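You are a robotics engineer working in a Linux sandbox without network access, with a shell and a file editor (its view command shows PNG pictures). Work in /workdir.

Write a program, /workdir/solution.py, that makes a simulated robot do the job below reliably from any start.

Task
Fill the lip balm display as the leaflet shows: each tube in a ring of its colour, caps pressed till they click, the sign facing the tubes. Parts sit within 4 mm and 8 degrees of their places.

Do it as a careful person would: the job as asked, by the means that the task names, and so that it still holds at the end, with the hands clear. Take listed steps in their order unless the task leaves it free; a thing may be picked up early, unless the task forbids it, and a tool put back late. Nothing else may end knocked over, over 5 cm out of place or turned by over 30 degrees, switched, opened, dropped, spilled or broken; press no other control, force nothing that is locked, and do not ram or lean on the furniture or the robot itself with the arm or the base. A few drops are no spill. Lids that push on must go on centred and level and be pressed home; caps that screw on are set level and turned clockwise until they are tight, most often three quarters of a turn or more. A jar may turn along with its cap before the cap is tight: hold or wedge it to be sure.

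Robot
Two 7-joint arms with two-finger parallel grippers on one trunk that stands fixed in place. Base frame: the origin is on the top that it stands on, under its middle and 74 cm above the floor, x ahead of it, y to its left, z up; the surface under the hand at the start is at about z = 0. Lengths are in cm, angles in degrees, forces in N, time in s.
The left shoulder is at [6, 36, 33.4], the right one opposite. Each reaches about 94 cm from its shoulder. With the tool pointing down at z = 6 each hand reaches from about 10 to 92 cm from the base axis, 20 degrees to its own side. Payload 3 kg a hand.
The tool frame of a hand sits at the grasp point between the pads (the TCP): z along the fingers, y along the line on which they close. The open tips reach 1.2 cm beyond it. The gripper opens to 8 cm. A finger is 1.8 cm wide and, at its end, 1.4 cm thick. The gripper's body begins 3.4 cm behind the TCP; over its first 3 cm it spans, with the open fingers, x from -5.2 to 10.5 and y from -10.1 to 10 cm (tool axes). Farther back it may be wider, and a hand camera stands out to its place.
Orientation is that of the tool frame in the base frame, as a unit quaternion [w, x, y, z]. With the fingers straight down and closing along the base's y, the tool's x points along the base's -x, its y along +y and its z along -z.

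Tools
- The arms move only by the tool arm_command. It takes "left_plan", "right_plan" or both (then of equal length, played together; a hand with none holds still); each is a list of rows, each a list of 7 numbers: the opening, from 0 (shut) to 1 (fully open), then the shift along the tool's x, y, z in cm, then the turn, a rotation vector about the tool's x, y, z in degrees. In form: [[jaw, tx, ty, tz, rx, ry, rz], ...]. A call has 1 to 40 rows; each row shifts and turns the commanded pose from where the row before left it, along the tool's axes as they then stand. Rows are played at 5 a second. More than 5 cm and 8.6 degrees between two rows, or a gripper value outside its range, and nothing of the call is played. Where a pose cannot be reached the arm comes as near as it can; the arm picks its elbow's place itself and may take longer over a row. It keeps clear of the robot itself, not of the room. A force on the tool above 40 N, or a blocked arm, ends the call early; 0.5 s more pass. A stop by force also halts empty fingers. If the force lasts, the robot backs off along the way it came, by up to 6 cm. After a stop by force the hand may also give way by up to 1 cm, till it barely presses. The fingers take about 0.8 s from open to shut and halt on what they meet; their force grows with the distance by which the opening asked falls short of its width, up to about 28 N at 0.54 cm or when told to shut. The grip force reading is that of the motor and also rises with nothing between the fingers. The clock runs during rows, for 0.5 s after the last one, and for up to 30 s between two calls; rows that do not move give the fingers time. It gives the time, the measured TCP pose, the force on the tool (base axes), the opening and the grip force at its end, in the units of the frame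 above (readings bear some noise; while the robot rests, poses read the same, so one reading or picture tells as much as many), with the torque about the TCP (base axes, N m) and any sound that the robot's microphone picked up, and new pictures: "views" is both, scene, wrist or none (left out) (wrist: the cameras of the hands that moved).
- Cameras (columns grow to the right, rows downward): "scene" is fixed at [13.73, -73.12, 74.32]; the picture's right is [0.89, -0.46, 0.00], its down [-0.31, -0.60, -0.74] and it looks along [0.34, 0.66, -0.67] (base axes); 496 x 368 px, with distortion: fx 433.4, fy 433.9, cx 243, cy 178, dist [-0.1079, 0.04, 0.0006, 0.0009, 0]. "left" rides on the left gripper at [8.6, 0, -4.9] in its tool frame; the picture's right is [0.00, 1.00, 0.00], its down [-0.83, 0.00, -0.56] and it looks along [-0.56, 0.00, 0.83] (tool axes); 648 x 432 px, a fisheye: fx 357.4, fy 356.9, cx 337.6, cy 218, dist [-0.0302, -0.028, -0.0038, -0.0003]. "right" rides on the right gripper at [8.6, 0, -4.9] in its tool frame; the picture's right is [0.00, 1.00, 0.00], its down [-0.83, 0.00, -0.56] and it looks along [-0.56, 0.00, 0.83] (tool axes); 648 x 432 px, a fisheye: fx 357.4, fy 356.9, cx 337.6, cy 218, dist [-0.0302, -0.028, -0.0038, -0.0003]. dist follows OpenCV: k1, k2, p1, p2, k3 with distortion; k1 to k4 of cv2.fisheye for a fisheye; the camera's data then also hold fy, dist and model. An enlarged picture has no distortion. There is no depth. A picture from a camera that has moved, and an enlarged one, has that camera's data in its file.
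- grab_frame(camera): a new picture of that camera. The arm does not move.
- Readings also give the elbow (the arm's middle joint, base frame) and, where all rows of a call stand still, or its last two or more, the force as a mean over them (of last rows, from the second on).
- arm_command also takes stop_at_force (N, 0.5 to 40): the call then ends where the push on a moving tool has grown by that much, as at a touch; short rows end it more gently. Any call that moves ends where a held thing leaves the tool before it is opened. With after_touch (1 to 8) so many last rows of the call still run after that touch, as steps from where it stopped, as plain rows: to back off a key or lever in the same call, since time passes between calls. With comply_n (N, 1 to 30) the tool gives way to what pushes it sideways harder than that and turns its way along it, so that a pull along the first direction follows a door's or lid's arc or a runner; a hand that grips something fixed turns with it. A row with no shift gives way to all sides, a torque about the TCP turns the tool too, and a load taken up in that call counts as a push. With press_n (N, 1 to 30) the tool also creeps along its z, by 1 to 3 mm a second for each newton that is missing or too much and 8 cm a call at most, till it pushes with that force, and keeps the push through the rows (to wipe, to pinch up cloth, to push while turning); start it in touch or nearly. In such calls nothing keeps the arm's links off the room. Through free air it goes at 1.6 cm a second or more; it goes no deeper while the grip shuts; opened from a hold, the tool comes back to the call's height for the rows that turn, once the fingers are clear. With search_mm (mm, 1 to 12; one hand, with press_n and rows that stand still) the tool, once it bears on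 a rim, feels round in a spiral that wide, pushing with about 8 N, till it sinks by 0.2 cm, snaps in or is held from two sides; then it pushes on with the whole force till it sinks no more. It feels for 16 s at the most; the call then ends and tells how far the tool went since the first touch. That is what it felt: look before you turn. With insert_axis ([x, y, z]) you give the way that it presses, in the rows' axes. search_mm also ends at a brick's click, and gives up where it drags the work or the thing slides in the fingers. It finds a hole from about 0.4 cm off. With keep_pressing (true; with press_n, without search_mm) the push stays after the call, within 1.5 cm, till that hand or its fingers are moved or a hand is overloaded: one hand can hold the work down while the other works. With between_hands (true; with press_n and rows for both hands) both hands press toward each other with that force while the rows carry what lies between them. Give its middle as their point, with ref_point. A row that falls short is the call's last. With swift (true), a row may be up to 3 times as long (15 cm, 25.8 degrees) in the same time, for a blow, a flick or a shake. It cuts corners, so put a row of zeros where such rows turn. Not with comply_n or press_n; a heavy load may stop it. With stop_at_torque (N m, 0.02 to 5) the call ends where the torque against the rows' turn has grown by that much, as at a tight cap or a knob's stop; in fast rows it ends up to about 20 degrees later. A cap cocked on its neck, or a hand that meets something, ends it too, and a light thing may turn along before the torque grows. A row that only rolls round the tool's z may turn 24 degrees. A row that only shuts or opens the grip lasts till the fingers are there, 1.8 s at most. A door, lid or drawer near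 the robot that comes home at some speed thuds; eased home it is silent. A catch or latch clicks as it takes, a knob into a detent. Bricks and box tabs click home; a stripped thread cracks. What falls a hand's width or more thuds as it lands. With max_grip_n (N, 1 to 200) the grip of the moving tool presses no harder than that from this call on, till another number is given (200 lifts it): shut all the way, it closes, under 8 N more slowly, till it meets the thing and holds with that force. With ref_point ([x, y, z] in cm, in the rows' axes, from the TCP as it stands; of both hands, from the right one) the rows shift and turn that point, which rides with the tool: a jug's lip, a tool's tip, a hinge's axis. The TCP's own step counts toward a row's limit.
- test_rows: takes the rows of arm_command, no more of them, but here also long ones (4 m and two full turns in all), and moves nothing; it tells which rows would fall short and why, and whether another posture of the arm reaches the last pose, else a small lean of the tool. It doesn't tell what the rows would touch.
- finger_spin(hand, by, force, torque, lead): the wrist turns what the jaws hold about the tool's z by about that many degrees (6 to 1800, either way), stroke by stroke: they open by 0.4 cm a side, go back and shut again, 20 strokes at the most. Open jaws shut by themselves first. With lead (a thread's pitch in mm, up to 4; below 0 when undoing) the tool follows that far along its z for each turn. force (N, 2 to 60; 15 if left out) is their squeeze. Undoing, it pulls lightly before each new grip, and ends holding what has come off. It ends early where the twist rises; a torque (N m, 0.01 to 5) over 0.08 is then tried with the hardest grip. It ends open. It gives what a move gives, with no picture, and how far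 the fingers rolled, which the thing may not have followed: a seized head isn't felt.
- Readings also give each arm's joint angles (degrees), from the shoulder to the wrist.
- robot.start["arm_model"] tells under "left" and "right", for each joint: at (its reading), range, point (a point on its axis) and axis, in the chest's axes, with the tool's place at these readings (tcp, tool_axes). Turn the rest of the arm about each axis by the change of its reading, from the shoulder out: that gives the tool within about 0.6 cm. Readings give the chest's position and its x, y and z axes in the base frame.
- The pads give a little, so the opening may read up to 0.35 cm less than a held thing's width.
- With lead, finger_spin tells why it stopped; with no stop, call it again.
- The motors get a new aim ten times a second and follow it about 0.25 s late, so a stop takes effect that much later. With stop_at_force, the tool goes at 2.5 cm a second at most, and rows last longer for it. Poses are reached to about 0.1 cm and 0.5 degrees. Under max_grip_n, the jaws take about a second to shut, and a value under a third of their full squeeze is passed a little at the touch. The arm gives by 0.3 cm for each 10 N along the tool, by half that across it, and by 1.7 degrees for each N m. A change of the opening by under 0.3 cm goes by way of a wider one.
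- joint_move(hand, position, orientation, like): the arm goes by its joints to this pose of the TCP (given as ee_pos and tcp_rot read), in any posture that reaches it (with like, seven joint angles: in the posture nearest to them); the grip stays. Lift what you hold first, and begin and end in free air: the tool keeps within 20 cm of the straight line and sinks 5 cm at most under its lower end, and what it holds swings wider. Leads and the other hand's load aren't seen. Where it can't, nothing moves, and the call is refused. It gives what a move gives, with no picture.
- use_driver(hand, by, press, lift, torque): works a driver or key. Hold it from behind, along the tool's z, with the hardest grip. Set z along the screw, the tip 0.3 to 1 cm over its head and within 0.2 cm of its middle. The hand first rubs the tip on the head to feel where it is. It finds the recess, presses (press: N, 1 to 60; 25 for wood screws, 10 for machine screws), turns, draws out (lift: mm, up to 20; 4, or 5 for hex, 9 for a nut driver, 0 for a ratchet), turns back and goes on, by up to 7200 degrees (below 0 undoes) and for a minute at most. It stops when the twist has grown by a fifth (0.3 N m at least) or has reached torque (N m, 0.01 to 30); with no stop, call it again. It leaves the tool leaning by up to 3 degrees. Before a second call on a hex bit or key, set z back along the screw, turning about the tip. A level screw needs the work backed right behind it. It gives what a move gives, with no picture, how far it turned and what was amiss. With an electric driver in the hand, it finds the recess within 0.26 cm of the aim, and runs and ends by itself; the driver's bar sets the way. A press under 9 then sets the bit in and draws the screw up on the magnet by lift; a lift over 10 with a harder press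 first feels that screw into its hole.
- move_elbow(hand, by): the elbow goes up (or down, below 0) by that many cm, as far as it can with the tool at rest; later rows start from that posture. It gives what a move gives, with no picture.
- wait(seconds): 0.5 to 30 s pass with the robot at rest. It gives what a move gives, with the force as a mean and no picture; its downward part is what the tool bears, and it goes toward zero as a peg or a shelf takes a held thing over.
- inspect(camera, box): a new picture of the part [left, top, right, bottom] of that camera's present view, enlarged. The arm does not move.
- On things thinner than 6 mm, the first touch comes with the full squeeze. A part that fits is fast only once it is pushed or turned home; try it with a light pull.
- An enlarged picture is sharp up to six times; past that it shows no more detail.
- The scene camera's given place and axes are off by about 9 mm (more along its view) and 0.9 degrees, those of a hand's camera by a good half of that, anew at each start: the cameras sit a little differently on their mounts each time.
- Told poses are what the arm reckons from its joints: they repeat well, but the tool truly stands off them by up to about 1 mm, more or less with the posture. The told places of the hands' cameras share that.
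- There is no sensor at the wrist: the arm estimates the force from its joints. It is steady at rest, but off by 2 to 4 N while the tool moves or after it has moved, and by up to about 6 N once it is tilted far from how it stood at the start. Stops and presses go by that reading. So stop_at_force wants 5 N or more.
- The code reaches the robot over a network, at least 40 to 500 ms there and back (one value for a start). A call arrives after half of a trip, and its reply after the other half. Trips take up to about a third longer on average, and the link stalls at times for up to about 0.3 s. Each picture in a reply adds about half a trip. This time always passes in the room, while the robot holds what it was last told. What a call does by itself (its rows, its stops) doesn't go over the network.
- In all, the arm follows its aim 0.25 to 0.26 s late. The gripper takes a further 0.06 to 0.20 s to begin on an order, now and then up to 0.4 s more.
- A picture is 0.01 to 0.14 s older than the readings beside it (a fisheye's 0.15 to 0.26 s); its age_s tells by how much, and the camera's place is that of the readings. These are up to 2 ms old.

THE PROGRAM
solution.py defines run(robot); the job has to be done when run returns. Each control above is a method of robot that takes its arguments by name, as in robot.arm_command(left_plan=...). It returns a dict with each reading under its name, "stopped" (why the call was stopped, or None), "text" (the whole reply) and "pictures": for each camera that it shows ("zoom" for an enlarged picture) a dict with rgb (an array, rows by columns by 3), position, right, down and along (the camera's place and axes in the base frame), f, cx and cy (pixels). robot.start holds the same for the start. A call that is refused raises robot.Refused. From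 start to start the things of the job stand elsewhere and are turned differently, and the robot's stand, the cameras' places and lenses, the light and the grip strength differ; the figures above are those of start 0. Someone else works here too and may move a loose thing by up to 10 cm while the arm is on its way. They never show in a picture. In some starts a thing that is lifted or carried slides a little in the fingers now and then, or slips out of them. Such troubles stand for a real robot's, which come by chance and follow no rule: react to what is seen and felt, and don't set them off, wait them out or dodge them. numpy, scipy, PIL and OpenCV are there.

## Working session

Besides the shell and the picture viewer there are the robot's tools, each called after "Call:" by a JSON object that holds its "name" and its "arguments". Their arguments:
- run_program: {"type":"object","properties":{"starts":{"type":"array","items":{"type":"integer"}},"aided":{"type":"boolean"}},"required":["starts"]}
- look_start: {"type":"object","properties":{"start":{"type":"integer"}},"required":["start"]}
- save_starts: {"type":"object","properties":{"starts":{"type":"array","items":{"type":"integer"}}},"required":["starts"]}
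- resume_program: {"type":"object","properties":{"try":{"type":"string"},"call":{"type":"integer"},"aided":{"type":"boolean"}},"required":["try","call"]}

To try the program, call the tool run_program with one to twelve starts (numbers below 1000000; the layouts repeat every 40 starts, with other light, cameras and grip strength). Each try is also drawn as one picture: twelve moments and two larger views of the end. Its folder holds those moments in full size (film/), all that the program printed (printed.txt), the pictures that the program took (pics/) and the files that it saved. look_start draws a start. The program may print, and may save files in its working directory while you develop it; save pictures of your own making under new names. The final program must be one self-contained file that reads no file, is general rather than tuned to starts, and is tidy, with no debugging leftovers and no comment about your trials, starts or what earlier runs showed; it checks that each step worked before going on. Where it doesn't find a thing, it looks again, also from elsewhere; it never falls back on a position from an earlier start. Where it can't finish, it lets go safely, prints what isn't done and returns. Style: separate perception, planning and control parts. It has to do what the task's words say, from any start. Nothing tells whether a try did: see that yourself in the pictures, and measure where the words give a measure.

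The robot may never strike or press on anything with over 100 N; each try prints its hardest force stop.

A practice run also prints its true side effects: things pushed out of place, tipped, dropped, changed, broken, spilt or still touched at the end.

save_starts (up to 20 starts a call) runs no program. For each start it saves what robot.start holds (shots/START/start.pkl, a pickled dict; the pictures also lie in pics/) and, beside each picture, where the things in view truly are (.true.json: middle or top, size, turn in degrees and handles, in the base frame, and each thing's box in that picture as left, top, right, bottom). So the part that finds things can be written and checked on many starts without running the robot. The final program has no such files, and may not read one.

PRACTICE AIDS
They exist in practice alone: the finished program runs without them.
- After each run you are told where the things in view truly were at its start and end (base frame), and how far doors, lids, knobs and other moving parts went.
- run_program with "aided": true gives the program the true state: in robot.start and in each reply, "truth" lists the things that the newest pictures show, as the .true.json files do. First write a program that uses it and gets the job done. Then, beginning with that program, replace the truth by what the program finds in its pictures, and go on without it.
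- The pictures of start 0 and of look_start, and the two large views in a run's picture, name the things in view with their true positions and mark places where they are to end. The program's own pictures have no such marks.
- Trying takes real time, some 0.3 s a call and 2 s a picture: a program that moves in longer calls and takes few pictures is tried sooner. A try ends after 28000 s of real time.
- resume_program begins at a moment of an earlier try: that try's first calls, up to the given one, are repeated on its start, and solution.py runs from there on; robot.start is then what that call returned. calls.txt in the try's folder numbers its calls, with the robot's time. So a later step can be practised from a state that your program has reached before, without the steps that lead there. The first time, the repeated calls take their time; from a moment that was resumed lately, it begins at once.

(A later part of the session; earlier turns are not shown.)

```bash
cd /workdir/dev && wc -l src/*.py && cat src/0_head.py src/1_geometry.py
```

```text
    16 src/0_head.py
   397 src/1_geometry.py
   629 src/2_perception.py
   524 src/3_planning.py
   665 src/4_control.py
  2231 total
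"""Fill the lip balm display: back row, its caps, front row, its caps, sign.

The file has four parts: geometry (shapes and the things of the job),
perception (what the hand cameras show), planning (where a hand can go) and
control (moving, gripping, fitting, and the order of the job).
Lengths are in cm, angles in degrees, forces in N, all in the base frame.
"""
from contextlib import suppress
from dataclasses import dataclass, field, replace
from functools import cached_property, lru_cache
from itertools import cycle, product

import cv2
import numpy as np
from scipy import ndimage
from scipy.spatial.transform import Rotation


# =============================================================================
# Geometry
# =============================================================================

HANDS = ("left", "right")
UP = np.array([0.0, 0.0, 1.0])
FINGERS_DOWN = np.diag([-1.0, 1.0, -1.0])
PAD_MIDDLE, FINGER_REACH = 0.3, 1.2

LENGTH = {"tube": 6.0, "cap": 2.1}
RADIUS = {"tube": 0.8, "cap": 0.82}
BODY_LENGTH, NECK_RADIUS, BALM_RADIUS, CROWN_RADIUS = 4.6, 0.64, 0.515, 0.74
CAPPED_LENGTH, CLICK_TRAVEL = 6.75, 0.45

BLOCK_HALF_LENGTH, BLOCK_HALF_WIDTH, BLOCK_STEP = 10.5, 6.8, -1.6
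BACK_HEIGHT, FRONT_HEIGHT = 4.6, 2.8
RINGS = np.array([(u, 1.0, BACK_HEIGHT) for u in (-6.9, -2.3, 2.3, 6.9)]
                 + [(u, -4.2, FRONT_HEIGHT) for u in (-4.6, 0.0, 4.6)])
ROWS = (range(0, 4), range(4, 7))
RING_RADIUS, HOLE_DEPTH = 1.275, 1.6
SLOT = np.array([0.0, 5.6, BACK_HEIGHT])

SIGN_HALF = np.array([6.9, 0.2, 6.0])
FLOWER_HEIGHT, FLOWER_RADIUS = -1.1, 1.3
ENTRY = {"tube": HOLE_DEPTH, "cap": LENGTH["tube"] + LENGTH["cap"] - CAPPED_LENGTH, "sign": HOLE_DEPTH}
TRAY_FLOOR, TRAY_RIM = 0.5, 1.1
LEAFLET_LEAN, LEAFLET_LENGTH = 26.8, 30.0
FAR_LIMIT = 69.0


def norms(vectors):
    return np.sqrt(np.einsum("...i,...i", vectors, vectors))


def unit(vectors):
    return vectors / (norms(vectors)[..., None] + 1e-12)


def wrap(angle, middle=0.0):
    return (angle - middle + 180.0) % 360.0 - 180.0 + middle


def ramp(value, low, high):
    return np.clip((value - low) / (high - low), 0.0, 1.0)


def turned(vector):
    return Rotation.from_rotvec(vector, degrees=True).as_matrix()


def about_y(angle):
    c, s = np.cos(np.radians(angle)), np.sin(np.radians(angle))
    return np.array([[c, 0.0, s], [0.0, 1.0, 0.0], [-s, 0.0, c]])


def about_z(angle):
    c, s = np.cos(np.radians(angle)), np.sin(np.radians(angle))
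    return np.array([[c, -s, 0.0], [s, c, 0.0], [0.0, 0.0, 1.0]])


def direction(azimuth, tilt=90.0):
    """Unit vector that leans from the vertical by tilt toward azimuth."""
    a, t = np.broadcast_arrays(np.radians(azimuth), np.radians(tilt))
    return np.stack([np.sin(t) * np.cos(a), np.sin(t) * np.sin(a), np.cos(t)], -1)


def heading(v):
    return float(np.degrees(np.arctan2(v[1], v[0])))


def angle_between(a, b):
    return float(np.degrees(np.arccos(np.clip(unit(a) @ unit(b), -1.0, 1.0))))


def lattice(*axes):
    return np.stack(np.meshgrid(*axes, indexing="ij"), -1).reshape(-1, len(axes))


def spread(low, high, step):
    return np.linspace(low, high, int(np.ceil((high - low) / step - 1e-9)) + 1)


@dataclass(frozen=True, eq=False)
class Pose:
    """Tool pose that closes level. Pitch lifts the camera's side of the hand."""
    at: np.ndarray
    yaw: float
    pitch: float = 0.0

    @cached_property
    def axes(self):
        return about_z(self.yaw) @ about_y(self.pitch) @ FINGERS_DOWN

    def shifted(self, by):
        return Pose(self.at + by, self.yaw, self.pitch)

    def at_height(self, z):
        return self.shifted((z - self.at[2]) * UP)


@dataclass(eq=False)
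class Box:
    centre: np.ndarray
    axes: np.ndarray
    half: np.ndarray

    @property
    def span(self):
        return float(np.linalg.norm(self.half))

    def distance(self, points):
        q = np.abs((points - self.centre) @ self.axes) - self.half
        deepest = np.maximum(np.maximum(q[..., 0], q[..., 1]), q[..., 2])
        return norms(np.maximum(q, 0.0)) + np.minimum(deepest, 0.0)

    def skin(self, step):
        grid = lattice(*(spread(-h, h, step) for h in self.half))
        outer = (np.abs(grid) > np.asarray(self.half) - 1e-6).any(1)
        return self.centre + grid[outer] @ self.axes.T


@dataclass(eq=False)
class Rod:
    centre: np.ndarray
    axis: np.ndarray
    radius: float
    half: float

    @property
    def span(self):
        return float(np.hypot(self.radius, self.half))

    def distance(self, points):
        offset = points - self.centre
        along = offset @ self.axis
        radial = np.sqrt(np.maximum(norms(offset) ** 2 - along ** 2, 0.0)) - self.radius
        axial = np.abs(along) - self.half
        return (np.hypot(np.maximum(radial, 0.0), np.maximum(axial, 0.0))
                + np.minimum(np.maximum(radial, axial), 0.0))

    def skin(self, step):
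        across = np.linalg.svd(self.axis[None])[2][1:]
        count = max(12, int(6.3 * self.radius / step))
        rim = direction(np.arange(count) * 360.0 / count)[:, :2] @ across * self.radius
        along = spread(-self.half, self.half, step)[:, None, None] * self.axis
        return (self.centre + rim + along).reshape(-1, 3)


@dataclass(eq=False)
class Yielding:
    """A light thing that may be brushed by so much."""
    shape: object
    leeway: float

    def __getattr__(self, name):
        return getattr(self.shape, name)

    def distance(self, points):
        return self.shape.distance(points) + self.leeway


@dataclass(eq=False)
class Part:
    """A tube or a cap; its axis runs toward the balm or the closed end."""
    kind: str
    colour: str
    centre: np.ndarray
    axis: np.ndarray
    score: float = 0.0
    ends_known: bool = False

    @property
    def shape(self):
        return Rod(self.centre, self.axis, RADIUS[self.kind], LENGTH[self.kind] / 2)

    @property
    def foot(self):
        return self.centre - self.axis * LENGTH[self.kind] / 2

    @property
    def top(self):
        return self.centre + self.axis * LENGTH[self.kind] / 2

    @property
    def upright(self):
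        return self.axis[2] > 0.98

    @property
    def name(self):
        return f"{self.colour} {self.kind}"

    def moved(self, axes, shift):
        return replace(self, centre=axes @ self.centre + shift, axis=axes @ self.axis)


@dataclass(eq=False)
class Sign:
    """The sign's axes: x along its width, y out of its back, z toward its top."""
    centre: np.ndarray
    axes: np.ndarray
    kind = name = "sign"

    @property
    def shape(self):
        return Box(self.centre, self.axes, SIGN_HALF)

    @property
    def axis(self):
        return self.axes[:, 2]

    @property
    def foot(self):
        return self.centre - self.axis * SIGN_HALF[2]

    @property
    def yaw(self):
        return heading(self.axes[:, 0])

    def holder(self):
        return Box(self.foot + 1.0 * UP, about_z(self.yaw), np.array([4.1, 0.85, 1.55]))

    def moved(self, axes, shift):
        return Sign(axes @ self.centre + shift, axes @ self.axes)


@dataclass(eq=False)
class Block:
    """The display's axes: x along its rows, y toward its slot."""
    origin: np.ndarray
    yaw: float

    def place(self, local):
        return self.origin + np.asarray(local) @ about_z(self.yaw).T

    def shapes(self):
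        tiers = ((BLOCK_STEP, BLOCK_HALF_WIDTH, BACK_HEIGHT),
                 (-BLOCK_HALF_WIDTH, BLOCK_STEP, FRONT_HEIGHT))
        return [Box(self.place([0.0, (near + far) / 2, top / 2]), about_z(self.yaw),
                    np.array([BLOCK_HALF_LENGTH, (far - near) / 2, top / 2]))
                for near, far, top in tiers]

    def seat(self, ring, kind, colour):
        """The tube, or its cap, as it sits in a ring when the job is done."""
        height = LENGTH["tube"] / 2 if kind == "tube" else CAPPED_LENGTH - LENGTH["cap"] / 2
        return Part(kind, colour, self.place(RINGS[ring]) + (height - HOLE_DEPTH) * UP, UP)

    def sign_seat(self):
        return Sign(self.place(SLOT) + (SIGN_HALF[2] - HOLE_DEPTH) * UP, about_z(self.yaw))


def finger_shapes(at, axes, gap):
    """Rough boxes round both fingers, for telling what they hide."""
    boxes = (((0.0, 0.7, 0.3), (0.9, 0.7, 0.9)), ((0.0, 1.35, -2.0), (1.1, 1.35, 1.4)))
    return [Box(at + axes @ [x, side * (gap / 2 + y), z], axes, np.array(half))
            for side in (-1, 1) for (x, y, z), half in boxes]


def beyond_work():
    """The space behind the work area, where a wall may stand."""
    return Box(np.array([FAR_LIMIT + 50.0, 0.0, 0.0]), np.eye(3), np.array([50.0, 500.0, 500.0]))


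class Grid:
    """A raster over the work area."""
    STEP = 0.25
    LOW, HIGH = np.array([8.0, -64.0]), np.array([68.0, 64.0])
    SHAPE = tuple(((HIGH - LOW) / STEP).astype(int) + 1)

    @classmethod
    def point(cls, cell):
        return cls.LOW + np.asarray(cell) * cls.STEP

    @classmethod
    def cell(cls, points):
        index = np.rint((points[..., :2] - cls.LOW) / cls.STEP).astype(int)
        return tuple(np.moveaxis(np.clip(index, 0, np.array(cls.SHAPE) - 1), -1, 0))

    @classmethod
    def plane(cls, z):
        xy = cls.point(np.moveaxis(np.indices(cls.SHAPE), 0, -1))
        return np.dstack([xy, np.full(cls.SHAPE, z)])

    @classmethod
    def disc(cls, radius):
        reach = int(radius / cls.STEP)
        return (np.hypot(*np.mgrid[-reach:reach + 1, -reach:reach + 1]) * cls.STEP
                <= radius).astype(np.uint8)


class Clutter:
    """Low things that are no part of the job, as footprints at a few heights."""
    LEVELS = (0.9, 1.7, 2.6, 3.6, 4.6)
    centre, span = np.zeros(3), np.inf

    def __init__(self, footprints):
        self.gaps = [(ndimage.distance_transform_edt(~taken) - 0.5) * Grid.STEP if taken.any()
                     else np.full(Grid.SHAPE, 99.0) for taken in footprints]

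    def distance(self, points):
        cell = Grid.cell(points)
        return np.min([np.hypot(np.maximum(gap[cell], 0.0), np.maximum(points[..., 2] - z, 0.0))
                       for z, gap in zip(self.LEVELS, self.gaps)], axis=0)


@dataclass
class Scene:
    """What is known of the table."""
    robot: list
    block: Block = None
    colours: list = None
    tubes: set = field(default_factory=set)
    caps: set = field(default_factory=set)
    unpressed: set = field(default_factory=set)
    sign_fitted: bool = False
    loose: list = field(default_factory=list)
    sign: Sign = None
    holder: Box = None
    leaflet: Box = None
    trays: list = field(default_factory=list)
    clutter: Clutter = None

    def seat(self, kind, ring=None):
        if kind == "sign":
            return self.block.sign_seat()
        return self.block.seat(ring, kind, self.colours[ring] if kind == "tube" else "white")

    def like(self, seat):
        """The loose things that would fit a seat."""
        return [thing for thing in [*self.loose, self.sign] if thing and thing.name == seat.name]

    def is_done(self, kind, ring):
        if kind == "sign":
            return self.sign_fitted
        return ring in (self.tubes if kind == "tube" else self.caps - self.unpressed)

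    def note_fitted(self, kind, ring, clicked):
        if kind == "sign":
            self.sign, self.sign_fitted = self.seat(kind), True
        else:
            (self.tubes if kind == "tube" else self.caps).add(ring)
        if kind == "cap" and not clicked:
            self.unpressed.add(ring)

    def floor(self, points):
        height = np.zeros(np.shape(points)[:-1])
        for tray in self.trays:
            inside = np.abs((points - tray.centre) @ tray.axes)[..., :2] < tray.half[:2]
            height[inside.all(-1)] = TRAY_FLOOR
        return height

    def likeliest(self, parts):
        """Of parts that may be there, as many as the job still needs and those beyond doubt."""
        needed = ["white"] * (len(RINGS) - len(self.caps))
        needed += [colour for ring, colour in enumerate(self.colours) if ring not in self.tubes]
        kept = []
        for part in sorted(parts, key=lambda part: -part.score - 0.15 * part.upright):
            if part.score > 0.5 or part.colour in needed and part.score > (0.25 if part.upright else 0.35):
                kept.append(part)
                if part.colour in needed:
                    needed.remove(part.colour)
        return kept

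    def rims(self):
        rims = []
        for tray, k, side in product(self.trays, (0, 1), (-1, 1)):
            half = np.array([*tray.half[:2], TRAY_RIM / 2])
            half[k] = 0.25
            centre = tray.centre + side * (tray.half[k] - 0.25) * tray.axes[:, k]
            rims.append(Box(np.array([*centre[:2], TRAY_RIM / 2]), tray.axes, half))
        return rims

    def fitted(self, but=None):
        shapes = []
        for ring in self.tubes - {but}:
            foot = self.block.seat(ring, "tube", "").foot
            stack = (((CAPPED_LENGTH, RADIUS["cap"]),) if ring in self.caps
                     else ((BODY_LENGTH, RADIUS["tube"]), (LENGTH["tube"], NECK_RADIUS)))
            shapes += [Rod(foot + top / 2 * UP, UP, radius, top / 2) for top, radius in stack]
        return shapes

    def large(self, but=None):
        sign = self.sign.shape if self.sign and self.sign is not but else None
        block = self.block.shapes() if self.block else []
        return self.robot + block + [s for s in (sign, self.holder, self.leaflet) if s]

    def small(self, but=None):
        return self.rims() + [part.shape for part in self.loose if part is not but]

    def solids(self, but=None, ring=None):
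        return self.large(but) + self.fitted(ring) + self.small(but)

    def obstacles(self, but=None, ring=None, leeway=0.0):
        slight = self.small(but) + ([self.clutter] if self.clutter else [])
        return (self.large(but) + self.fitted(ring) + [beyond_work()]
                + [Yielding(shape, leeway) for shape in slight])
```

```bash
cd /workdir/dev && cat src/4_control.py | head -420
```

```text
# =============================================================================
# Control
# =============================================================================

class Trouble(Exception):
    """A step did not go as planned."""


class Surprise(Trouble):
    """A trouble after which things may no longer be where they were seen."""


class Hand:
    """Moves one arm and takes its camera's pictures."""

    def __init__(self, robot, name):
        self.robot, self.name = robot, name
        self.arm = Arm(name, robot.start["arm_model"][name], np.array(robot.start["chest position"]))
        self.camera = Camera()
        self.reading = robot.start
        self.opening = 8.0
        self.load = None
        self.parked = self.clicked = False
        self.first_view = self.view(robot.start["pictures"][name])

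    @property
    def at(self):
        return np.array(self.reading[f"{self.name}_ee_pos"])

    @property
    def axes(self):
        w, x, y, z = self.reading[f"{self.name}_tcp_rot"]
        return Rotation.from_quat([x, y, z, w]).as_matrix()

    @property
    def gap(self):
        return self.reading[f"{self.name}_finger_gap"]

    @property
    def force(self):
        return np.array(self.reading[f"{self.name}_ft_force"])

    @property
    def joints(self):
        return np.array(self.reading[f"{self.name}_joint angles"])

    @property
    def pose(self):
        yaw = heading(self.axes[:, 1]) - 90.0
        fingers = self.axes[:, 2] @ about_z(yaw)
        return Pose(self.at, yaw, float(np.degrees(np.arctan2(-fingers[0], -fingers[2]))))

    @property
    def held(self):
        """The load in the base frame."""
        return self.load.moved(self.axes, self.at)

    def rows(self, poses, step, turn=8.3):
        """Rows from where the tool is through the poses."""
        rows, at, axes = [], self.at, self.axes
        for pose in poses:
            spin = Rotation.from_matrix(axes.T @ pose.axes).as_rotvec(degrees=True)
            count = int(max(norms(pose.at - at) / step, norms(spin) / turn)) + 1
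            for _ in range(count):
                rows.append([self.opening / 8.0, *((pose.at - at) @ axes / count), *(spin / count)])
                axes = axes @ turned(spin / count)
            at = pose.at
        return [[float(value) for value in row] for row in rows]

    def still(self, count):
        return [[self.opening / 8.0, 0.0, 0.0, 0.0, 0.0, 0.0, 0.0]] * count

    def play(self, rows, **options):
        """Play rows. Gives the reason if they were stopped."""
        self.parked = False
        for first in range(0, len(rows), 40):
            self.reading = self.robot.arm_command(**{f"{self.name}_plan": rows[first:first + 40]},
                                                  views="none", **options)
            self.clicked |= "snap" in self.reading["text"]
            if self.reading["stopped"]:
                break
        if self.load and self.gap < 0.5 * width_across(self.load):
            name, self.load = self.load.name, None
            raise Surprise(f"the {name} slipped from the fingers")
        return self.reading["stopped"]

    def go(self, *poses, step=4.6):
        """Move through free air, and make sure that the tool got there."""
        for way in (poses, poses[-1:]):
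            stopped = self.play(self.rows(way, step) + self.still(2))
            if stopped:
                raise Surprise(f"the {self.name} arm was {stopped}")
            miss = norms(self.at - poses[-1].at)
            if miss < 0.5 and np.abs(self.axes - poses[-1].axes).max() < 0.05:
                return
            if miss > 3.0:
                break
        raise Trouble(f"the {self.name} arm fell short")

    def lower(self, pose, force, step=0.2):
        """Go gently to a pose, or till something pushes back. Tells whether it did."""
        return bool(self.play(self.rows([pose], step) + self.still(1), stop_at_force=force))

    def nudge(self, rise, step=0.2):
        """Raise the commanded pose straight up, whatever the tool bears."""
        count = int(abs(rise) / step) + 1
        shift = [float(value) for value in self.axes[2] * rise / count]
        return bool(self.play([[self.opening / 8.0, *shift, 0.0, 0.0, 0.0]] * count + self.still(1)))

    def set_opening(self, opening):
        self.opening = float(np.clip(opening, 0.0, 8.0))
        self.play(self.still(2))

    def let_go(self):
        self.load = None
        self.set_opening(self.gap + RELEASE_SLACK + 0.1)

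    def press(self):
        """Push straight down, a little harder each time, till something clicks. Then ease off."""
        level, rest, pressed = self.at[2], self.force[2], 0.0
        for depth in (0.9, 0.25, 0.25, 0.25):
            if self.clicked or self.force[2] - rest > 32.0:
                break
            if self.nudge(-depth):
                return
            pressed += depth
        self.nudge(pressed - (level - self.at[2]), 0.4)

    def reaches(self, poses):
        rows = self.rows(poses, 60.0, 100.0)[:40]
        while norms(np.array(rows)[:, 1:4]).sum() > 390.0 or norms(np.array(rows)[:, 4:]).sum() > 700.0:
            rows.pop()
        return "every row is in reach" in self.robot.test_rows(**{f"{self.name}_plan": rows})["text"]

    def unwind(self):
        """Take the arm's plain posture, elbow up, with the tool where it is."""
        joints = self.arm.posture(self.pose)
        if joints is not None:
            with suppress(self.robot.Refused):
                self.reading = self.robot.joint_move(hand=self.name, position=self.reading[f"{self.name}_ee_pos"],
                                                     orientation=self.reading[f"{self.name}_tcp_rot"],
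                                                     like=joints.tolist())

    def view(self, picture):
        return View(picture, self.camera, self.at, self.axes, self.gap)

    def look(self, target=None, radius=None):
        """The whole picture, or an enlarged one of radius round target."""
        if target is None:
            return self.view(self.robot.grab_frame(camera=self.name)["pictures"][self.name])
        first = self.first_view
        local = (target - self.at) @ self.axes
        middle = first.project(first.tool_at + first.tool_axes @ local)
        half = int(np.clip(first.focal[0] * radius / norms(local - LENS), 54, 214))
        column, row = np.clip(middle, half, np.array(first.size[::-1]) - half).astype(int)
        box = [int(v) for v in (column - half, row - half, column + half, row + half)]
        return self.view(self.robot.inspect(camera=self.name, box=box)["pictures"]["zoom"])


class Mover:
    """Takes the hands about the table, one at a time, and has them look."""
    SURVEY = [(53.0, 14.0, -90.0), (38.0, 14.0, 0.0), (24.0, 14.0, 0.0),
              (24.0, 42.0, 0.0), (38.0, 42.0, 0.0), (53.0, 42.0, -90.0)]

    def __init__(self, hands, planner):
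        self.hands, self.planner = hands, planner
        self.survey_shifts = cycle((0.0, -7.0, 6.0))

    def travel(self, hand, goal):
        legs = self.planner.route(hand.arm, hand.pose, goal, max(hand.opening, hand.gap), hand.load)
        if legs is None:
            raise Trouble("there is no free way")
        for leg in legs:
            if len(leg) > 1 or norms(leg[0].at - hand.at) > 0.3 or np.abs(leg[0].axes - hand.axes).max() > 0.03:
                hand.go(*leg, step=1.5 if leg[-1].at[2] < hand.at[2] and len(leg) < 3 else 4.6)

    def can_visit(self, hand, *stops):
        """Whether the arm gets from where it is to each of the poses in turn."""
        poses = []
        for start, stop in zip((hand.pose, *stops), stops):
            legs = self.planner.route(hand.arm, start.shifted(3.0 * UP), stop.shifted(3.0 * UP), 3.0, hand.load)
            if legs is None:
                return False
            poses += [pose for leg in legs for pose in leg[(len(leg) - 1) % 4::4]] + [stop]
        return hand.reaches(poses)

    def draw_in(self, hand):
        if hand.at[2] < 24.0:
            self.travel(hand, hand.arm.drawn_in(hand.pose))
        else:
            hand.go(hand.arm.drawn_in(hand.pose))

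    def fly(self, hand, goal):
        """Go to a pose high over the table, where nothing stands."""
        if hand.at[2] < 29.0 or hand.at[0] > 55.0:
            self.draw_in(hand)
        hand.go(*hand.arm.sweep(hand.pose, goal))

    def park(self, hand):
        if not hand.parked:
            side = np.sign(hand.arm.shoulder[1])
            self.fly(hand, Pose(hand.arm.shoulder + 40.0 * direction(50.0 * side), 50.0 * side).at_height(32.0))
            hand.parked = True

    def take_turn(self, hand):
        """Clear the table for this hand."""
        for other in self.hands:
            if other is not hand:
                self.park(other)
        if abs(hand.joints[2]) > 40.0 and not hand.load:
            self.draw_in(hand)
            hand.unwind()

    def by_readiness(self):
        return sorted(self.hands, key=lambda hand: hand.parked)

    def survey(self):
        """Views of the whole table, each time from other places."""
        views, shift = [], next(self.survey_shifts)
        for hand in self.by_readiness():
            self.take_turn(hand)
            side = np.sign(hand.arm.shoulder[1])
            hand.opening = 8.0
            for x, y, yaw in self.SURVEY[::-1 if hand.parked else 1]:
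                pose = Pose(np.array([x, (y + shift) * side, 38.0]), yaw * side, 30.0)
                self.fly(hand, pose.shifted(-pose.axes @ LENS))
                views.append(hand.look())
        return views

    def views_round(self, hand, target, distances, count, radius=None, **ways):
        """Views of a place from several sides, enlarged to radius if that is given."""
        views = []
        for pose in self.planner.viewpoints(hand.arm, target, distances, count, **ways):
            self.take_turn(hand)
            if self.can_visit(hand, pose):
                self.travel(hand, pose)
                views.append(hand.look(target, radius) if radius else hand.look())
        return views


class Watcher:
    """Keeps the scene true to what the cameras show."""

    def __init__(self, mover, scene):
        self.mover, self.scene = mover, scene

    def get_to_know(self):
        """Find the block, learn both cameras on it, and then find all else."""
        scene, hands = self.scene, self.mover.hands
        for hand in hands:
            hand.camera.mount = np.zeros(6)
        views = self.mover.survey()
        own = {hand: [view for view in views if view.camera is hand.camera] for hand in hands}
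        for hand in hands:
            hand.camera.table_tint = table_tint(own[hand])
        scene.block = find_block(views, scene)
        if scene.block is None:
            raise Trouble("the display is not in sight")
        self.find_fixtures(views)
        for hand in self.mover.by_readiness():
            close = self.mover.views_round(hand, scene.block.place([0.0, -1.0, 3.8]), (21.0, 26.0), 4, 10.0)
            scene.block, support = calibrate(hand.camera, close, own[hand], scene.block)
            if support < 0.75:
                raise Trouble("the pictures of the display do not agree")
        scene.colours = ring_colours(views, scene.block)
        self.find_fixtures(views)
        self.find_loose(views)

    def find_fixtures(self, views):
        scene = self.scene
        scene.leaflet = None
        if not scene.sign_fitted:
            scene.sign = find_sign(views, scene)
            scene.holder = scene.sign.holder() if scene.sign else scene.holder
        scene.leaflet = find_leaflet(views, scene)
        scene.trays = find_trays(views, scene)

    def find_loose(self, views):
        self.scene.loose = self.scene.likeliest(find_parts(views, self.scene))
        self.scene.clutter = find_clutter(views, self.scene)

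    def find_block_again(self, views):
        scene = self.scene
        block, support = measure_block(views, scene.block, scene.fitted(), rough=True)
        if support < 0.5:
            block = find_block(views, scene)
            if block is None:
                raise Trouble("the display is not in sight")
            block, _ = measure_block(views, block, replace(scene, block=block).fitted(), rough=True)
        scene.block = block
        if scene.sign_fitted:
            scene.sign = block.sign_seat()

    def look_everywhere(self):
        views = self.mover.survey()
        self.find_block_again(views)
        self.find_fixtures(views)
        self.find_loose(views)

    def look_round(self, hand, place):
        """Find the loose parts near a place anew. Those that the views cannot show are kept."""
        scene = self.scene
        views = self.mover.views_round(hand, place * [1, 1, 0] + UP, (28.0, 33.0), 3)
        if len(views) < 2:
            return self.look_everywhere()
        found = find_parts(views, scene, place, 13.0)
        kept = [part for part in scene.loose if all(new.shape.distance(part.centre) > 0.5 for new in found)
                and (norms((part.centre - place)[:2]) > 12.0
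                     or sum(view.sees(part.centre[None], scene.large())[0] for view in views) < 2)]
        scene.loose = scene.likeliest(kept + found)

    def take_stock(self, hand):
        """See which rings hold tubes and caps, and whether the sign stands in its slot."""
        scene = self.scene
        views = self.mover.views_round(hand, scene.block.place([0.0, -1.0, 6.5]), (27.0, 31.0), 3, 11.0)
        self.find_block_again(views)
        for ring in range(len(RINGS)):
            blockers = scene.large() + scene.fitted(ring)
            seeing = [view for view in views if view.sees(scene.seat("cap", ring).centre[None], blockers)[0]]
            if seeing:
                capped = is_seated(seeing, scene.seat("cap", ring), blockers)
                filled = capped or is_seated(seeing, scene.seat("tube", ring), blockers)
                if capped and ring not in scene.caps:
                    scene.unpressed.add(ring)
                for rings, there in ((scene.tubes, filled), (scene.caps, capped), (scene.unpressed, capped)):
                    if not there:
                        rings.discard(ring)
                scene.tubes |= {ring} if filled else set()
                scene.caps |= {ring} if capped else set()
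        if scene.sign_fitted:
            scene.sign_fitted = is_seated(views, scene.seat("sign"), scene.block.shapes() + scene.fitted())

    def lose(self, hand, part):
        self.scene.loose.remove(part)
        self.look_round(hand, part.centre)
        raise Trouble(f"the {part.name} is no longer as it was seen")

    def check_ends(self, hand, cap):
        """Look into a lying cap to tell its closed end from its open one."""
        yaws = heading(cap.axis) + np.add.outer([0.0, 180.0], [0.0, 25.0, -25.0, 45.0, -45.0]).ravel()
        evidence = []
        for view in self.mover.views_round(hand, cap.centre, (16.0, 20.0), 2, 3.0, yaws=yaws, pitches=(-15.0, 0.0)):
            seen, support = measure_part([view], cap, self.scene.solids(but=cap), PART_DOUBT, rough=True)
            if support > 0.45:
                end, unevenness = hollowness(view, seen)
                evidence.append(end * (HOLLOW - min(unevenness, 2 * HOLLOW)))
        if not evidence:
            self.lose(hand, cap)
        cap.axis, cap.ends_known = cap.axis * (1.0 if sum(evidence) > 0 else -1.0), True

    def sight_part(self, hand, grasp):
        """Measure a part on the way down to it, or first from the side if it is hidden from above."""
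        scene, mover, planner, known = self.scene, self.mover, self.mover.planner, grasp.thing
        lookout, blockers = planner.lookout(grasp), scene.solids(but=known)
        if planner.shows(lookout, known):
            mover.travel(hand, lookout)
            views = [hand.look()]
        else:
            views = mover.views_round(hand, known.centre, (18.0, 24.0), 2, 9.0)
        seen = find_parts(views, scene, known.centre, 11.0)
        same = [part for part in seen if part.colour == known.colour and known.shape.distance(part.centre) < 0.0]
        part, support = measure_part(views, known, blockers, PART_DOUBT, rough=True)
        if support < (0.35 if same else 0.6):
            self.lose(hand, known)
        strangers = [new for new in seen if new.score > 0.55
                     and all(old.shape.distance(new.centre) > 0.3 for old in scene.loose)]
        if strangers and planner.rooms([grasp.pose], grasp.gap, [new.shape for new in strangers])[0] < TIGHT:
            scene.loose += strangers
            raise Trouble(f"something has been put beside the {known.name}")
        mover.travel(hand, grasp.following(part).shifted(grasp.rise * UP))
        if planner.shows(hand.pose, known):
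            close = hand.look(part.centre, LENGTH[part.kind] / 2 + 1.5)
            part, support = measure_part([close], part, blockers, PART_DOUBT)
            if support < 0.45:
                self.lose(hand, known)
            if known.kind == "cap" and known.upright and hollowness(close, part)[1] > HOLLOW:
                known.axis, known.ends_known = -UP, True
                raise Trouble("the cap stands upside down")
        return part

    def sight_sign(self, hand, grasp):
        pose, views = grasp.pose.shifted(HOVER * UP), []
        for spot in (pose.shifted(-6.0 * grasp.thing.axes[:, 1]), pose):
            self.mover.travel(hand, spot)
            views.append(hand.look())
        sign, support = measure_sign(views, grasp.thing, [], rough=True)
        if support < 0.45:
            raise Surprise("the sign is no longer where it was")
        hand.go(grasp.following(sign).shifted(grasp.rise * UP), step=1.5)
        return sign

    @staticmethod
    def check_load(hand, view):
        load, support = measure_load(view, hand.load)
        if support > 0.45:
            hand.load = load

    def sight_block(self, hand):
        """Measure the load and the block from over the seat."""
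        scene, view = self.scene, hand.look()
        if hand.load.kind != "sign":
            self.check_load(hand, view)
        block, support = measure_block([view], scene.block, [hand.held.shape] + scene.fitted(), rough=True)
        if support < 0.5:
            self.find_block_again(self.mover.views_round(hand, scene.block.origin + UP, (32.0, 37.0), 3))
            raise Trouble("the display is no longer where it was")
        scene.block = block

    def sight_seat(self, hand, ring):
        """Measure the load and its seat in one close picture. Gives the seat."""
        scene, kind = self.scene, hand.load.kind
        seat = scene.seat(kind, ring)
        mouth = seat.foot + ENTRY[kind] * UP
        view = hand.look() if kind == "sign" else hand.look((mouth + hand.held.centre) / 2, 4.2)
        self.check_load(hand, view)
        blockers = [hand.held.shape] + scene.fitted(ring)
        if kind == "cap":
            tube, support = measure_part([view], scene.seat("tube", ring), blockers + scene.block.shapes(), TUBE_DOUBT)
```

```bash
cd /workdir/dev && sed -n '420,670p' src/4_control.py; cat rec.py x1.py build.py
```

```text
            tube, support = measure_part([view], scene.seat("tube", ring), blockers + scene.block.shapes(), TUBE_DOUBT)
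            centre = tube.centre + (seat.centre[2] - tube.centre[2]) * tube.axis
            return replace(seat, centre=centre) if support > 0.45 else seat
        block, support = measure_block([view], scene.block, blockers, fine=True)
        if support > 0.45:
            scene.block = block
        return scene.seat(kind, ring)

    def confirm(self, hand, seat, ring):
        """Make sure that what the hand has let go of is in its seat."""
        scene = self.scene
        blockers = scene.block.shapes() + scene.fitted(ring)
        if is_seated([hand.look() if seat.kind == "sign" else hand.look(seat.centre, 4.5)], seat, blockers):
            return
        if not is_seated(self.mover.views_round(hand, seat.centre + UP, (24.0, 29.0), 2, 8.0), seat, blockers):
            raise Surprise(f"the {seat.name} is not in its place")


class Job:
    """Does the steps of the leaflet in order, and checks each of them."""
    STEPS = [(kind, ring) for row in ROWS for kind in ("tube", "cap") for ring in row] + [("sign", None)]
    ATTEMPTS = 10

    def __init__(self, robot):
        self.hands = [Hand(robot, name) for name in HANDS]
        arms = [hand.arm for hand in self.hands]
        self.scene = Scene(robot_shapes(arms))
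        self.planner = Planner(arms, self.scene)
        self.mover = Mover(self.hands, self.planner)
        self.watcher = Watcher(self.mover, self.scene)
        self.surprised = False
        self.sign_home = None

    # --- Handling ---

    def pick(self, hand, grasp):
        scene, sign = self.scene, grasp.thing.kind == "sign"
        hand.opening = grasp.gap
        thing = self.watcher.sight_sign(hand, grasp) if sign else self.watcher.sight_part(hand, grasp)
        pose = grasp.following(thing)
        hand.go(pose.at_height(hand.at[2] - 0.3))
        if hand.lower(pose, 8.0, 0.4):
            raise Trouble(f"the fingers met something beside the {thing.name}")
        hand.set_opening(0.0)
        load = squared(thing, hand.pose)
        if not -0.3 < hand.gap - width_across(load) < 0.25 or hand.gap < 0.2:
            hand.set_opening(grasp.gap)
            raise Trouble(f"the fingers missed the {thing.name}")
        hand.load = load
        if sign:
            scene.sign, self.sign_home = None, hand.pose
        else:
            scene.loose.remove(grasp.thing)
        hand.go(hand.pose.shifted(3.5 * UP), step=1.0)

    def put_down(self, hand):
        """Set a tube or cap on a free spot, or the sign back where it stood."""
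        sign = hand.load.kind == "sign"
        if not sign:
            self.watcher.check_load(hand, hand.look(hand.held.centre, 4.2))
        goal = self.sign_home if sign else self.planner.set_down(hand.arm, hand.load, hand.held)
        if goal is None:
            raise Trouble(f"there is no place for the {hand.load.name}")
        self.mover.travel(hand, goal.shifted((5.0 if sign else 3.0) * UP))
        hand.lower(goal.shifted(-0.1 * UP), 6.0, 0.3)
        thing = hand.held
        hand.let_go()
        hand.go(hand.pose.shifted(HOVER * UP), step=1.5)
        if sign:
            self.scene.sign = thing
        else:
            self.watcher.look_round(hand, thing.centre)

    def seating(self, hand, load, ring):
        """The best pose in reach that has the load in its seat, or None."""
        seatings = self.planner.seatings(hand.arm, load, self.scene.seat(load.kind, ring), ring, 5)
        return next((pose for _, pose in seatings if self.mover.can_visit(hand, pose.shifted(HOVER * UP), pose)), None)

    def square_sign(self, hand, yaw):
        """Rest the sign's edge on the block beside the slot: that levels it, and tells how low it hangs."""
        block = self.scene.block
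        rest = Sign(block.place(SLOT - [0.0, 1.3, 0.0]) + SIGN_HALF[2] * UP, about_z(block.yaw))
        pose = holding_pose(hand.load, rest.centre, yaw)
        hand.go(pose.at_height(max(hand.at[2], pose.at[2] + 2.5)))
        if not hand.lower(pose.shifted(-2.0 * UP), 9.0, 0.4):
            raise Surprise("the sign did not meet the display")
        hand.load = in_hand(replace(rest, centre=rest.centre), hand.at, hand.axes)
        hand.nudge(1.0, 0.5)

    def insert(self, hand, ring, pose):
        """Aim and lower the load into its seat, at most thrice. Gives the seat, or None."""
        kind, yaw = hand.load.kind, pose.yaw
        seat = self.scene.seat(kind, ring)
        short = pose.at[2] - holding_pose(hand.load, seat.centre, yaw).at[2]
        self.watcher.sight_block(hand)
        seat = self.scene.seat(kind, ring)
        for offset in (0.0, 0.2, -0.2):
            if kind == "sign":
                yaw = seat.yaw + 180.0 * (hand.load.axes[0, 0] > 0)
                self.square_sign(hand, yaw)
            hand.go(holding_pose(hand.load, seat.centre + (ENTRY[kind] + 1.4) * UP, yaw), step=1.2)
            seat = self.watcher.sight_seat(hand, ring)
            goal = holding_pose(hand.load, seat.centre + offset * direction(yaw), yaw)
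            for rise in (0.8, 0.35):
                hand.go(goal.shifted((ENTRY[kind] + rise) * UP), step=0.7)
            depth = {"tube": short if short > 0.5 else -0.2, "cap": 0.25, "sign": -0.3}[kind]
            hand.lower(goal.shifted(depth * UP), 9.0)
            if hand.at[2] - goal.at[2] < max(depth, 0.0) + (0.55 if depth < 0.5 else 0.35):
                return seat
            hand.nudge(ENTRY[kind], 0.5)
        return None

    def fit(self, hand, ring):
        """Put the load in its seat and let go. Tells whether that could be done."""
        scene, kind = self.scene, hand.load.kind
        pose = self.seating(hand, hand.load, ring)
        if pose is None:
            return False
        self.mover.travel(hand, pose.shifted(HOVER * UP))
        hand.clicked = False
        seat = self.insert(hand, ring, pose)
        if seat is None:
            if kind == "sign":
                raise Trouble("the sign does not go into its slot")
            return False
        if kind == "cap":
            hand.press()
        hand.let_go()
        scene.note_fitted(kind, ring, hand.clicked)
        hand.go(hand.pose.shifted(5.0 * UP), step=1.5)
        self.watcher.confirm(hand, seat, ring)
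        return True

    def press_cap(self, ring):
        """Press a cap that sits loosely on its tube with the shut fingertips."""
        under_tips = Part("cap", "white", (FINGER_REACH + LENGTH["cap"] / 2) * UP, -UP)
        for hand, lean in product(self.mover.by_readiness(), (0.0, 20.0, -20.0)):
            self.mover.take_turn(hand)
            pose = self.seating(hand, shifted_load(under_tips, np.array([0.0, 0.0, 0.0, lean])), ring)
            if pose:
                hand.opening, hand.clicked = 0.0, False
                self.mover.travel(hand, pose.shifted(3.0 * UP))
                hand.lower(pose.shifted(-0.3 * UP), 7.0)
                home = hand.at[2] - pose.at[2] < CLICK_TRAVEL / 2
                hand.press()
                hand.nudge(4.0, 1.0)
                if not (hand.clicked or home):
                    raise Surprise("the cap did not click")
                return self.scene.unpressed.discard(ring)
        raise Trouble("the cap cannot be pressed")

    # --- The order of the job ---

    def choose(self, seat, ring, tried):
        """The best transfer not yet tried that the robot finds in reach, and its hand."""
        def refused(transfer):
            grasp = transfer.grasp
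            return any(grasp.arm is old.arm and norms(grasp.pose.at - old.pose.at) < 1.0
                       and np.abs(grasp.pose.axes - old.pose.axes).max() < 0.1 for old in tried)

        for _ in range(8):
            transfers = self.planner.transfers(self.scene.like(seat), seat, ring, refused)
            if not transfers:
                break
            for transfer in transfers[:4]:
                grasp = transfer.grasp
                hand = next(hand for hand in self.hands if hand.arm is grasp.arm)
                self.mover.take_turn(hand)
                if seat.kind == "cap" and abs(grasp.thing.axis[2]) < 0.9 and not grasp.thing.ends_known:
                    self.watcher.check_ends(hand, grasp.thing)
                    break
                tried.append(grasp)
                if self.mover.can_visit(hand, self.planner.lookout(grasp), grasp.pose, transfer.goal):
                    return hand, transfer
        tried.clear()
        raise Surprise(f"no {seat.name} is in sight and in reach")

    def attempt(self, kind, ring, tried):
        """One go at a step."""
        hand = next((hand for hand in self.hands if hand.load), None)
        if hand is None:
            if self.surprised:
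                self.watcher.look_everywhere()
                self.watcher.take_stock(self.mover.by_readiness()[0])
                self.surprised = False
                if self.scene.is_done(kind, ring):
                    return
            if kind == "cap" and ring in self.scene.unpressed:
                return self.press_cap(ring)
            hand, transfer = self.choose(self.scene.seat(kind, ring), ring, tried)
            self.pick(hand, transfer.grasp)
            if not transfer.seats:
                return self.put_down(hand)
        if not self.fit(hand, ring):
            self.put_down(hand)

    def trying(self, action, *arguments):
        """Do something, and tell whether it worked. After a trouble the hand draws back."""
        try:
            action(*arguments)
            return True
        except (Trouble, self.hands[0].robot.Refused) as trouble:
            print(trouble)
            self.surprised |= isinstance(trouble, Surprise)
        for hand in self.hands:
            if not hand.parked and hand.at[2] < 16.0:
                with suppress(Trouble):
                    hand.nudge(4.0, 1.0)
        return False

    def complete(self, kind, ring):
        tried = []
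        for _ in range(self.ATTEMPTS):
            if self.scene.is_done(kind, ring) and not self.surprised or kind == "cap" and ring not in self.scene.tubes:
                break
            self.trying(self.attempt, kind, ring, tried)
        for hand in self.hands:
            if hand.load:
                self.trying(self.put_down, hand)

    def finish(self):
        """Look the display over, and end with both hands high above the table."""
        left, right = self.hands
        self.watcher.take_stock(right)
        self.mover.park(left)
        right.go(right.pose.at_height(max(right.at[2], 33.0)))

    def do(self):
        """Do the job. Gives the steps that are not done."""
        if any(self.trying(self.watcher.get_to_know) for _ in range(3)):
            for _ in range(2):
                for step in self.STEPS:
                    self.complete(*step)
                self.trying(self.finish)
                if all(self.scene.is_done(*step) for step in self.STEPS):
                    break
                self.surprised = True
        return [step for step in self.STEPS if not self.scene.is_done(*step)]


def run(robot):
    undone = Job(robot).do()
    for kind, ring in undone:
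        print("Not done: " + ("the sign" if kind == "sign" else f"the {kind} for ring {ring + 1}"))
    if not undone:
        print("The display is filled.")


# ---- development harness ----
import pickle as _pk, time as _tm, traceback as _tb
np.set_printoptions(precision=2, suppress=True, linewidth=200)
_log = open('log.txt', 'w')
def log(*a):
    print(*a, file=_log, flush=True)
_S = {'truth': None, 'job': None, 'n': 0, 'k': 0, 't': 0}
class Recorder:
    def __init__(s, robot):
        s.r = robot; s.start = robot.start; s.Refused = robot.Refused; s.last = robot.start
        _pk.dump(robot.start, open('start.pkl', 'wb'))
    def __getattr__(s, name):
        def call(**kw):
            rep = getattr(s.r, name)(**kw); _S['k'] += 1; k = _S['k']
            if 'left_ee_pos' in rep: s.last = rep; _S['t'] = rep['t']
            if rep.get('pictures'):
                job = _S['job']; _S['truth'] = rep.get('truth')
                state = job and dict(scene=replace(job.scene, clutter=None), cams={n: h.camera for n, h in job.hands.items()}, loads={n: h.load for n, h in job.hands.items()})
                _pk.dump(dict(s.last, pictures=rep['pictures'], truth=rep.get('truth'), kw=kw, state=_plain(state)), open(f'p{_S["n"]:03d}.pkl', 'wb'))
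                log(f'  #{k} p{_S["n"]:03d}', kw.get('box', '')); _S['n'] += 1
            elif name == 'test_rows':
                if 'every row' not in rep['text']: log(f'  #{k} test', rep['text'][:400])
            else:
                h = 'left' if 'left_plan' in kw or kw.get('hand') == 'left' else 'right'
                rows = kw.get(h + '_plan', [])
                extra = [l for l in rep['text'].split('\n') if not l.startswith(('left_', 'right_', 't:', 'chest', 'left joints', 'right joints'))]
                log(f'  #{k} t{rep["t"]:.0f}', name[:3], h[0], len(rows), {k: v for k, v in kw.items() if 'plan' not in k and k != 'views'} or '',
                    rep[h + '_ee_pos'], 'F', rep[h + '_ft_force'], 'g', rep[h + '_finger_gap'], 'q', [round(q) for q in rep[h + '_joint angles']], *extra)
            return rep
        return call
def _plain(o):
    import dataclasses
    if dataclasses.is_dataclass(o): return ('@', type(o).__name__, {f.name: _plain(getattr(o, f.name)) for f in dataclasses.fields(o)})
    if isinstance(o, dict): return {k: _plain(v) for k, v in o.items()}
    if isinstance(o, list): return [_plain(v) for v in o]
    return o
def _true(kind, centre):
    key = {'sign': 'sign', 'block': 'block'}.get(kind, 'balm')
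    c = [t for t in _S['truth'] or [] if key in t['name'] and (key != 'balm' or 'sign' not in t['name'] and ('cap' in t['name']) == (kind == 'cap'))]
    if not c: return ''
    t = min(c, key=lambda t: norms(centre - t['centre']))
    return f"err {centre - t['centre']} yaw {t.get('yaw')} tilt {t.get('tilt')}"
def _tell(name, say):
    f = globals()[name]
    def g(*a, **k):
        r = f(*a, **k); log('    ' + name, *say(r, *a)); return r
    globals()[name] = g
_tell('measure_part', lambda r, v, p, *a: (p.name, r[0].centre, 'd', r[0].centre - p.centre, f'sup {r[1]:.2f}', _true(p.kind, r[0].centre)))
_tell('measure_sign', lambda r, v, p, *a: (r[0].centre, round(r[0].yaw, 1), f'sup {r[1]:.2f}', _true('sign', r[0].centre)))
_tell('measure_block', lambda r, v, b, *a: (r[0].origin, round(r[0].yaw, 2), 'd', r[0].origin - b.origin, f'sup {r[1]:.2f}', _true('block', r[0].origin + 2.3 * UP)))
_tell('measure_load', lambda r, v, l, *a: (r[0].centre, round(heading(-r[0].axis[[2, 0]]), 1), 'd', r[0].centre - l.centre, round(angle_between(r[0].axis, l.axis), 1), f'sup {r[1]:.2f}', _true(l.kind, r[0].moved(v[0].tool_axes, v[0].tool_at).centre), 'own', round(angle_between(v[0].tool_axes @ r[0].axis, UP), 1)))
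_tell('calibrate', lambda r, c, *a: (c.mount, r[0].origin, round(r[0].yaw, 2), f'sup {r[1]:.2f}'))
_tell('find_parts', lambda r, *a: [f'{p.colour[0]}{"" if p.upright else "L"}({p.centre[0]:.1f},{p.centre[1]:.1f}){p.score:.2f}' for p in r])
def _trace(name, say=lambda *a: ()):
    f = getattr(Job, name)
    def g(s, *a):
        log(f'{name} @{_S["k"]}', *say(*a))
        try: return f(s, *a)
        except Trouble as e:
            if name == 'attempt': log('TROUBLE', e)
            raise
    setattr(Job, name, g)
_trace('attempt', lambda kind, ring, *a: (kind, ring))
_trace('pick', lambda h, g: (h.name, g.thing.name, g.thing.centre, 'pose', g.pose.at, round(g.pose.yaw), g.pose.pitch, 'gap', round(g.gap, 1), 'cost', round(g.cost, 1)))
for _n in ('fit', 'put_down', 'look_round', 'look_everywhere', 'recover', 'get_to_know'): _trace(_n)
def run(robot):
    job = _S['job'] = Job(Recorder(robot))
    try: job.do()
    except Exception: log(_tb.format_exc()); print(_tb.format_exc()[-600:])
    print('done', sorted(job.scene.tubes), sorted(job.scene.caps), job.sign_fitted, 't', _S['t'], 'pics', _S['n'], 'calls', _S['k'])
import glob,sys
def source(extra=()):
    return ''.join(open(f).read() for f in sorted(glob.glob('/workdir/dev/src/*.py')))+''.join(open('/workdir/dev/'+f).read() for f in extra)
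def lib():
    open('/workdir/dev/sol.py','w').write(source())
if __name__=='__main__':
    lib(); open('/workdir/solution.py','w').write(source(sys.argv[1:]))
```

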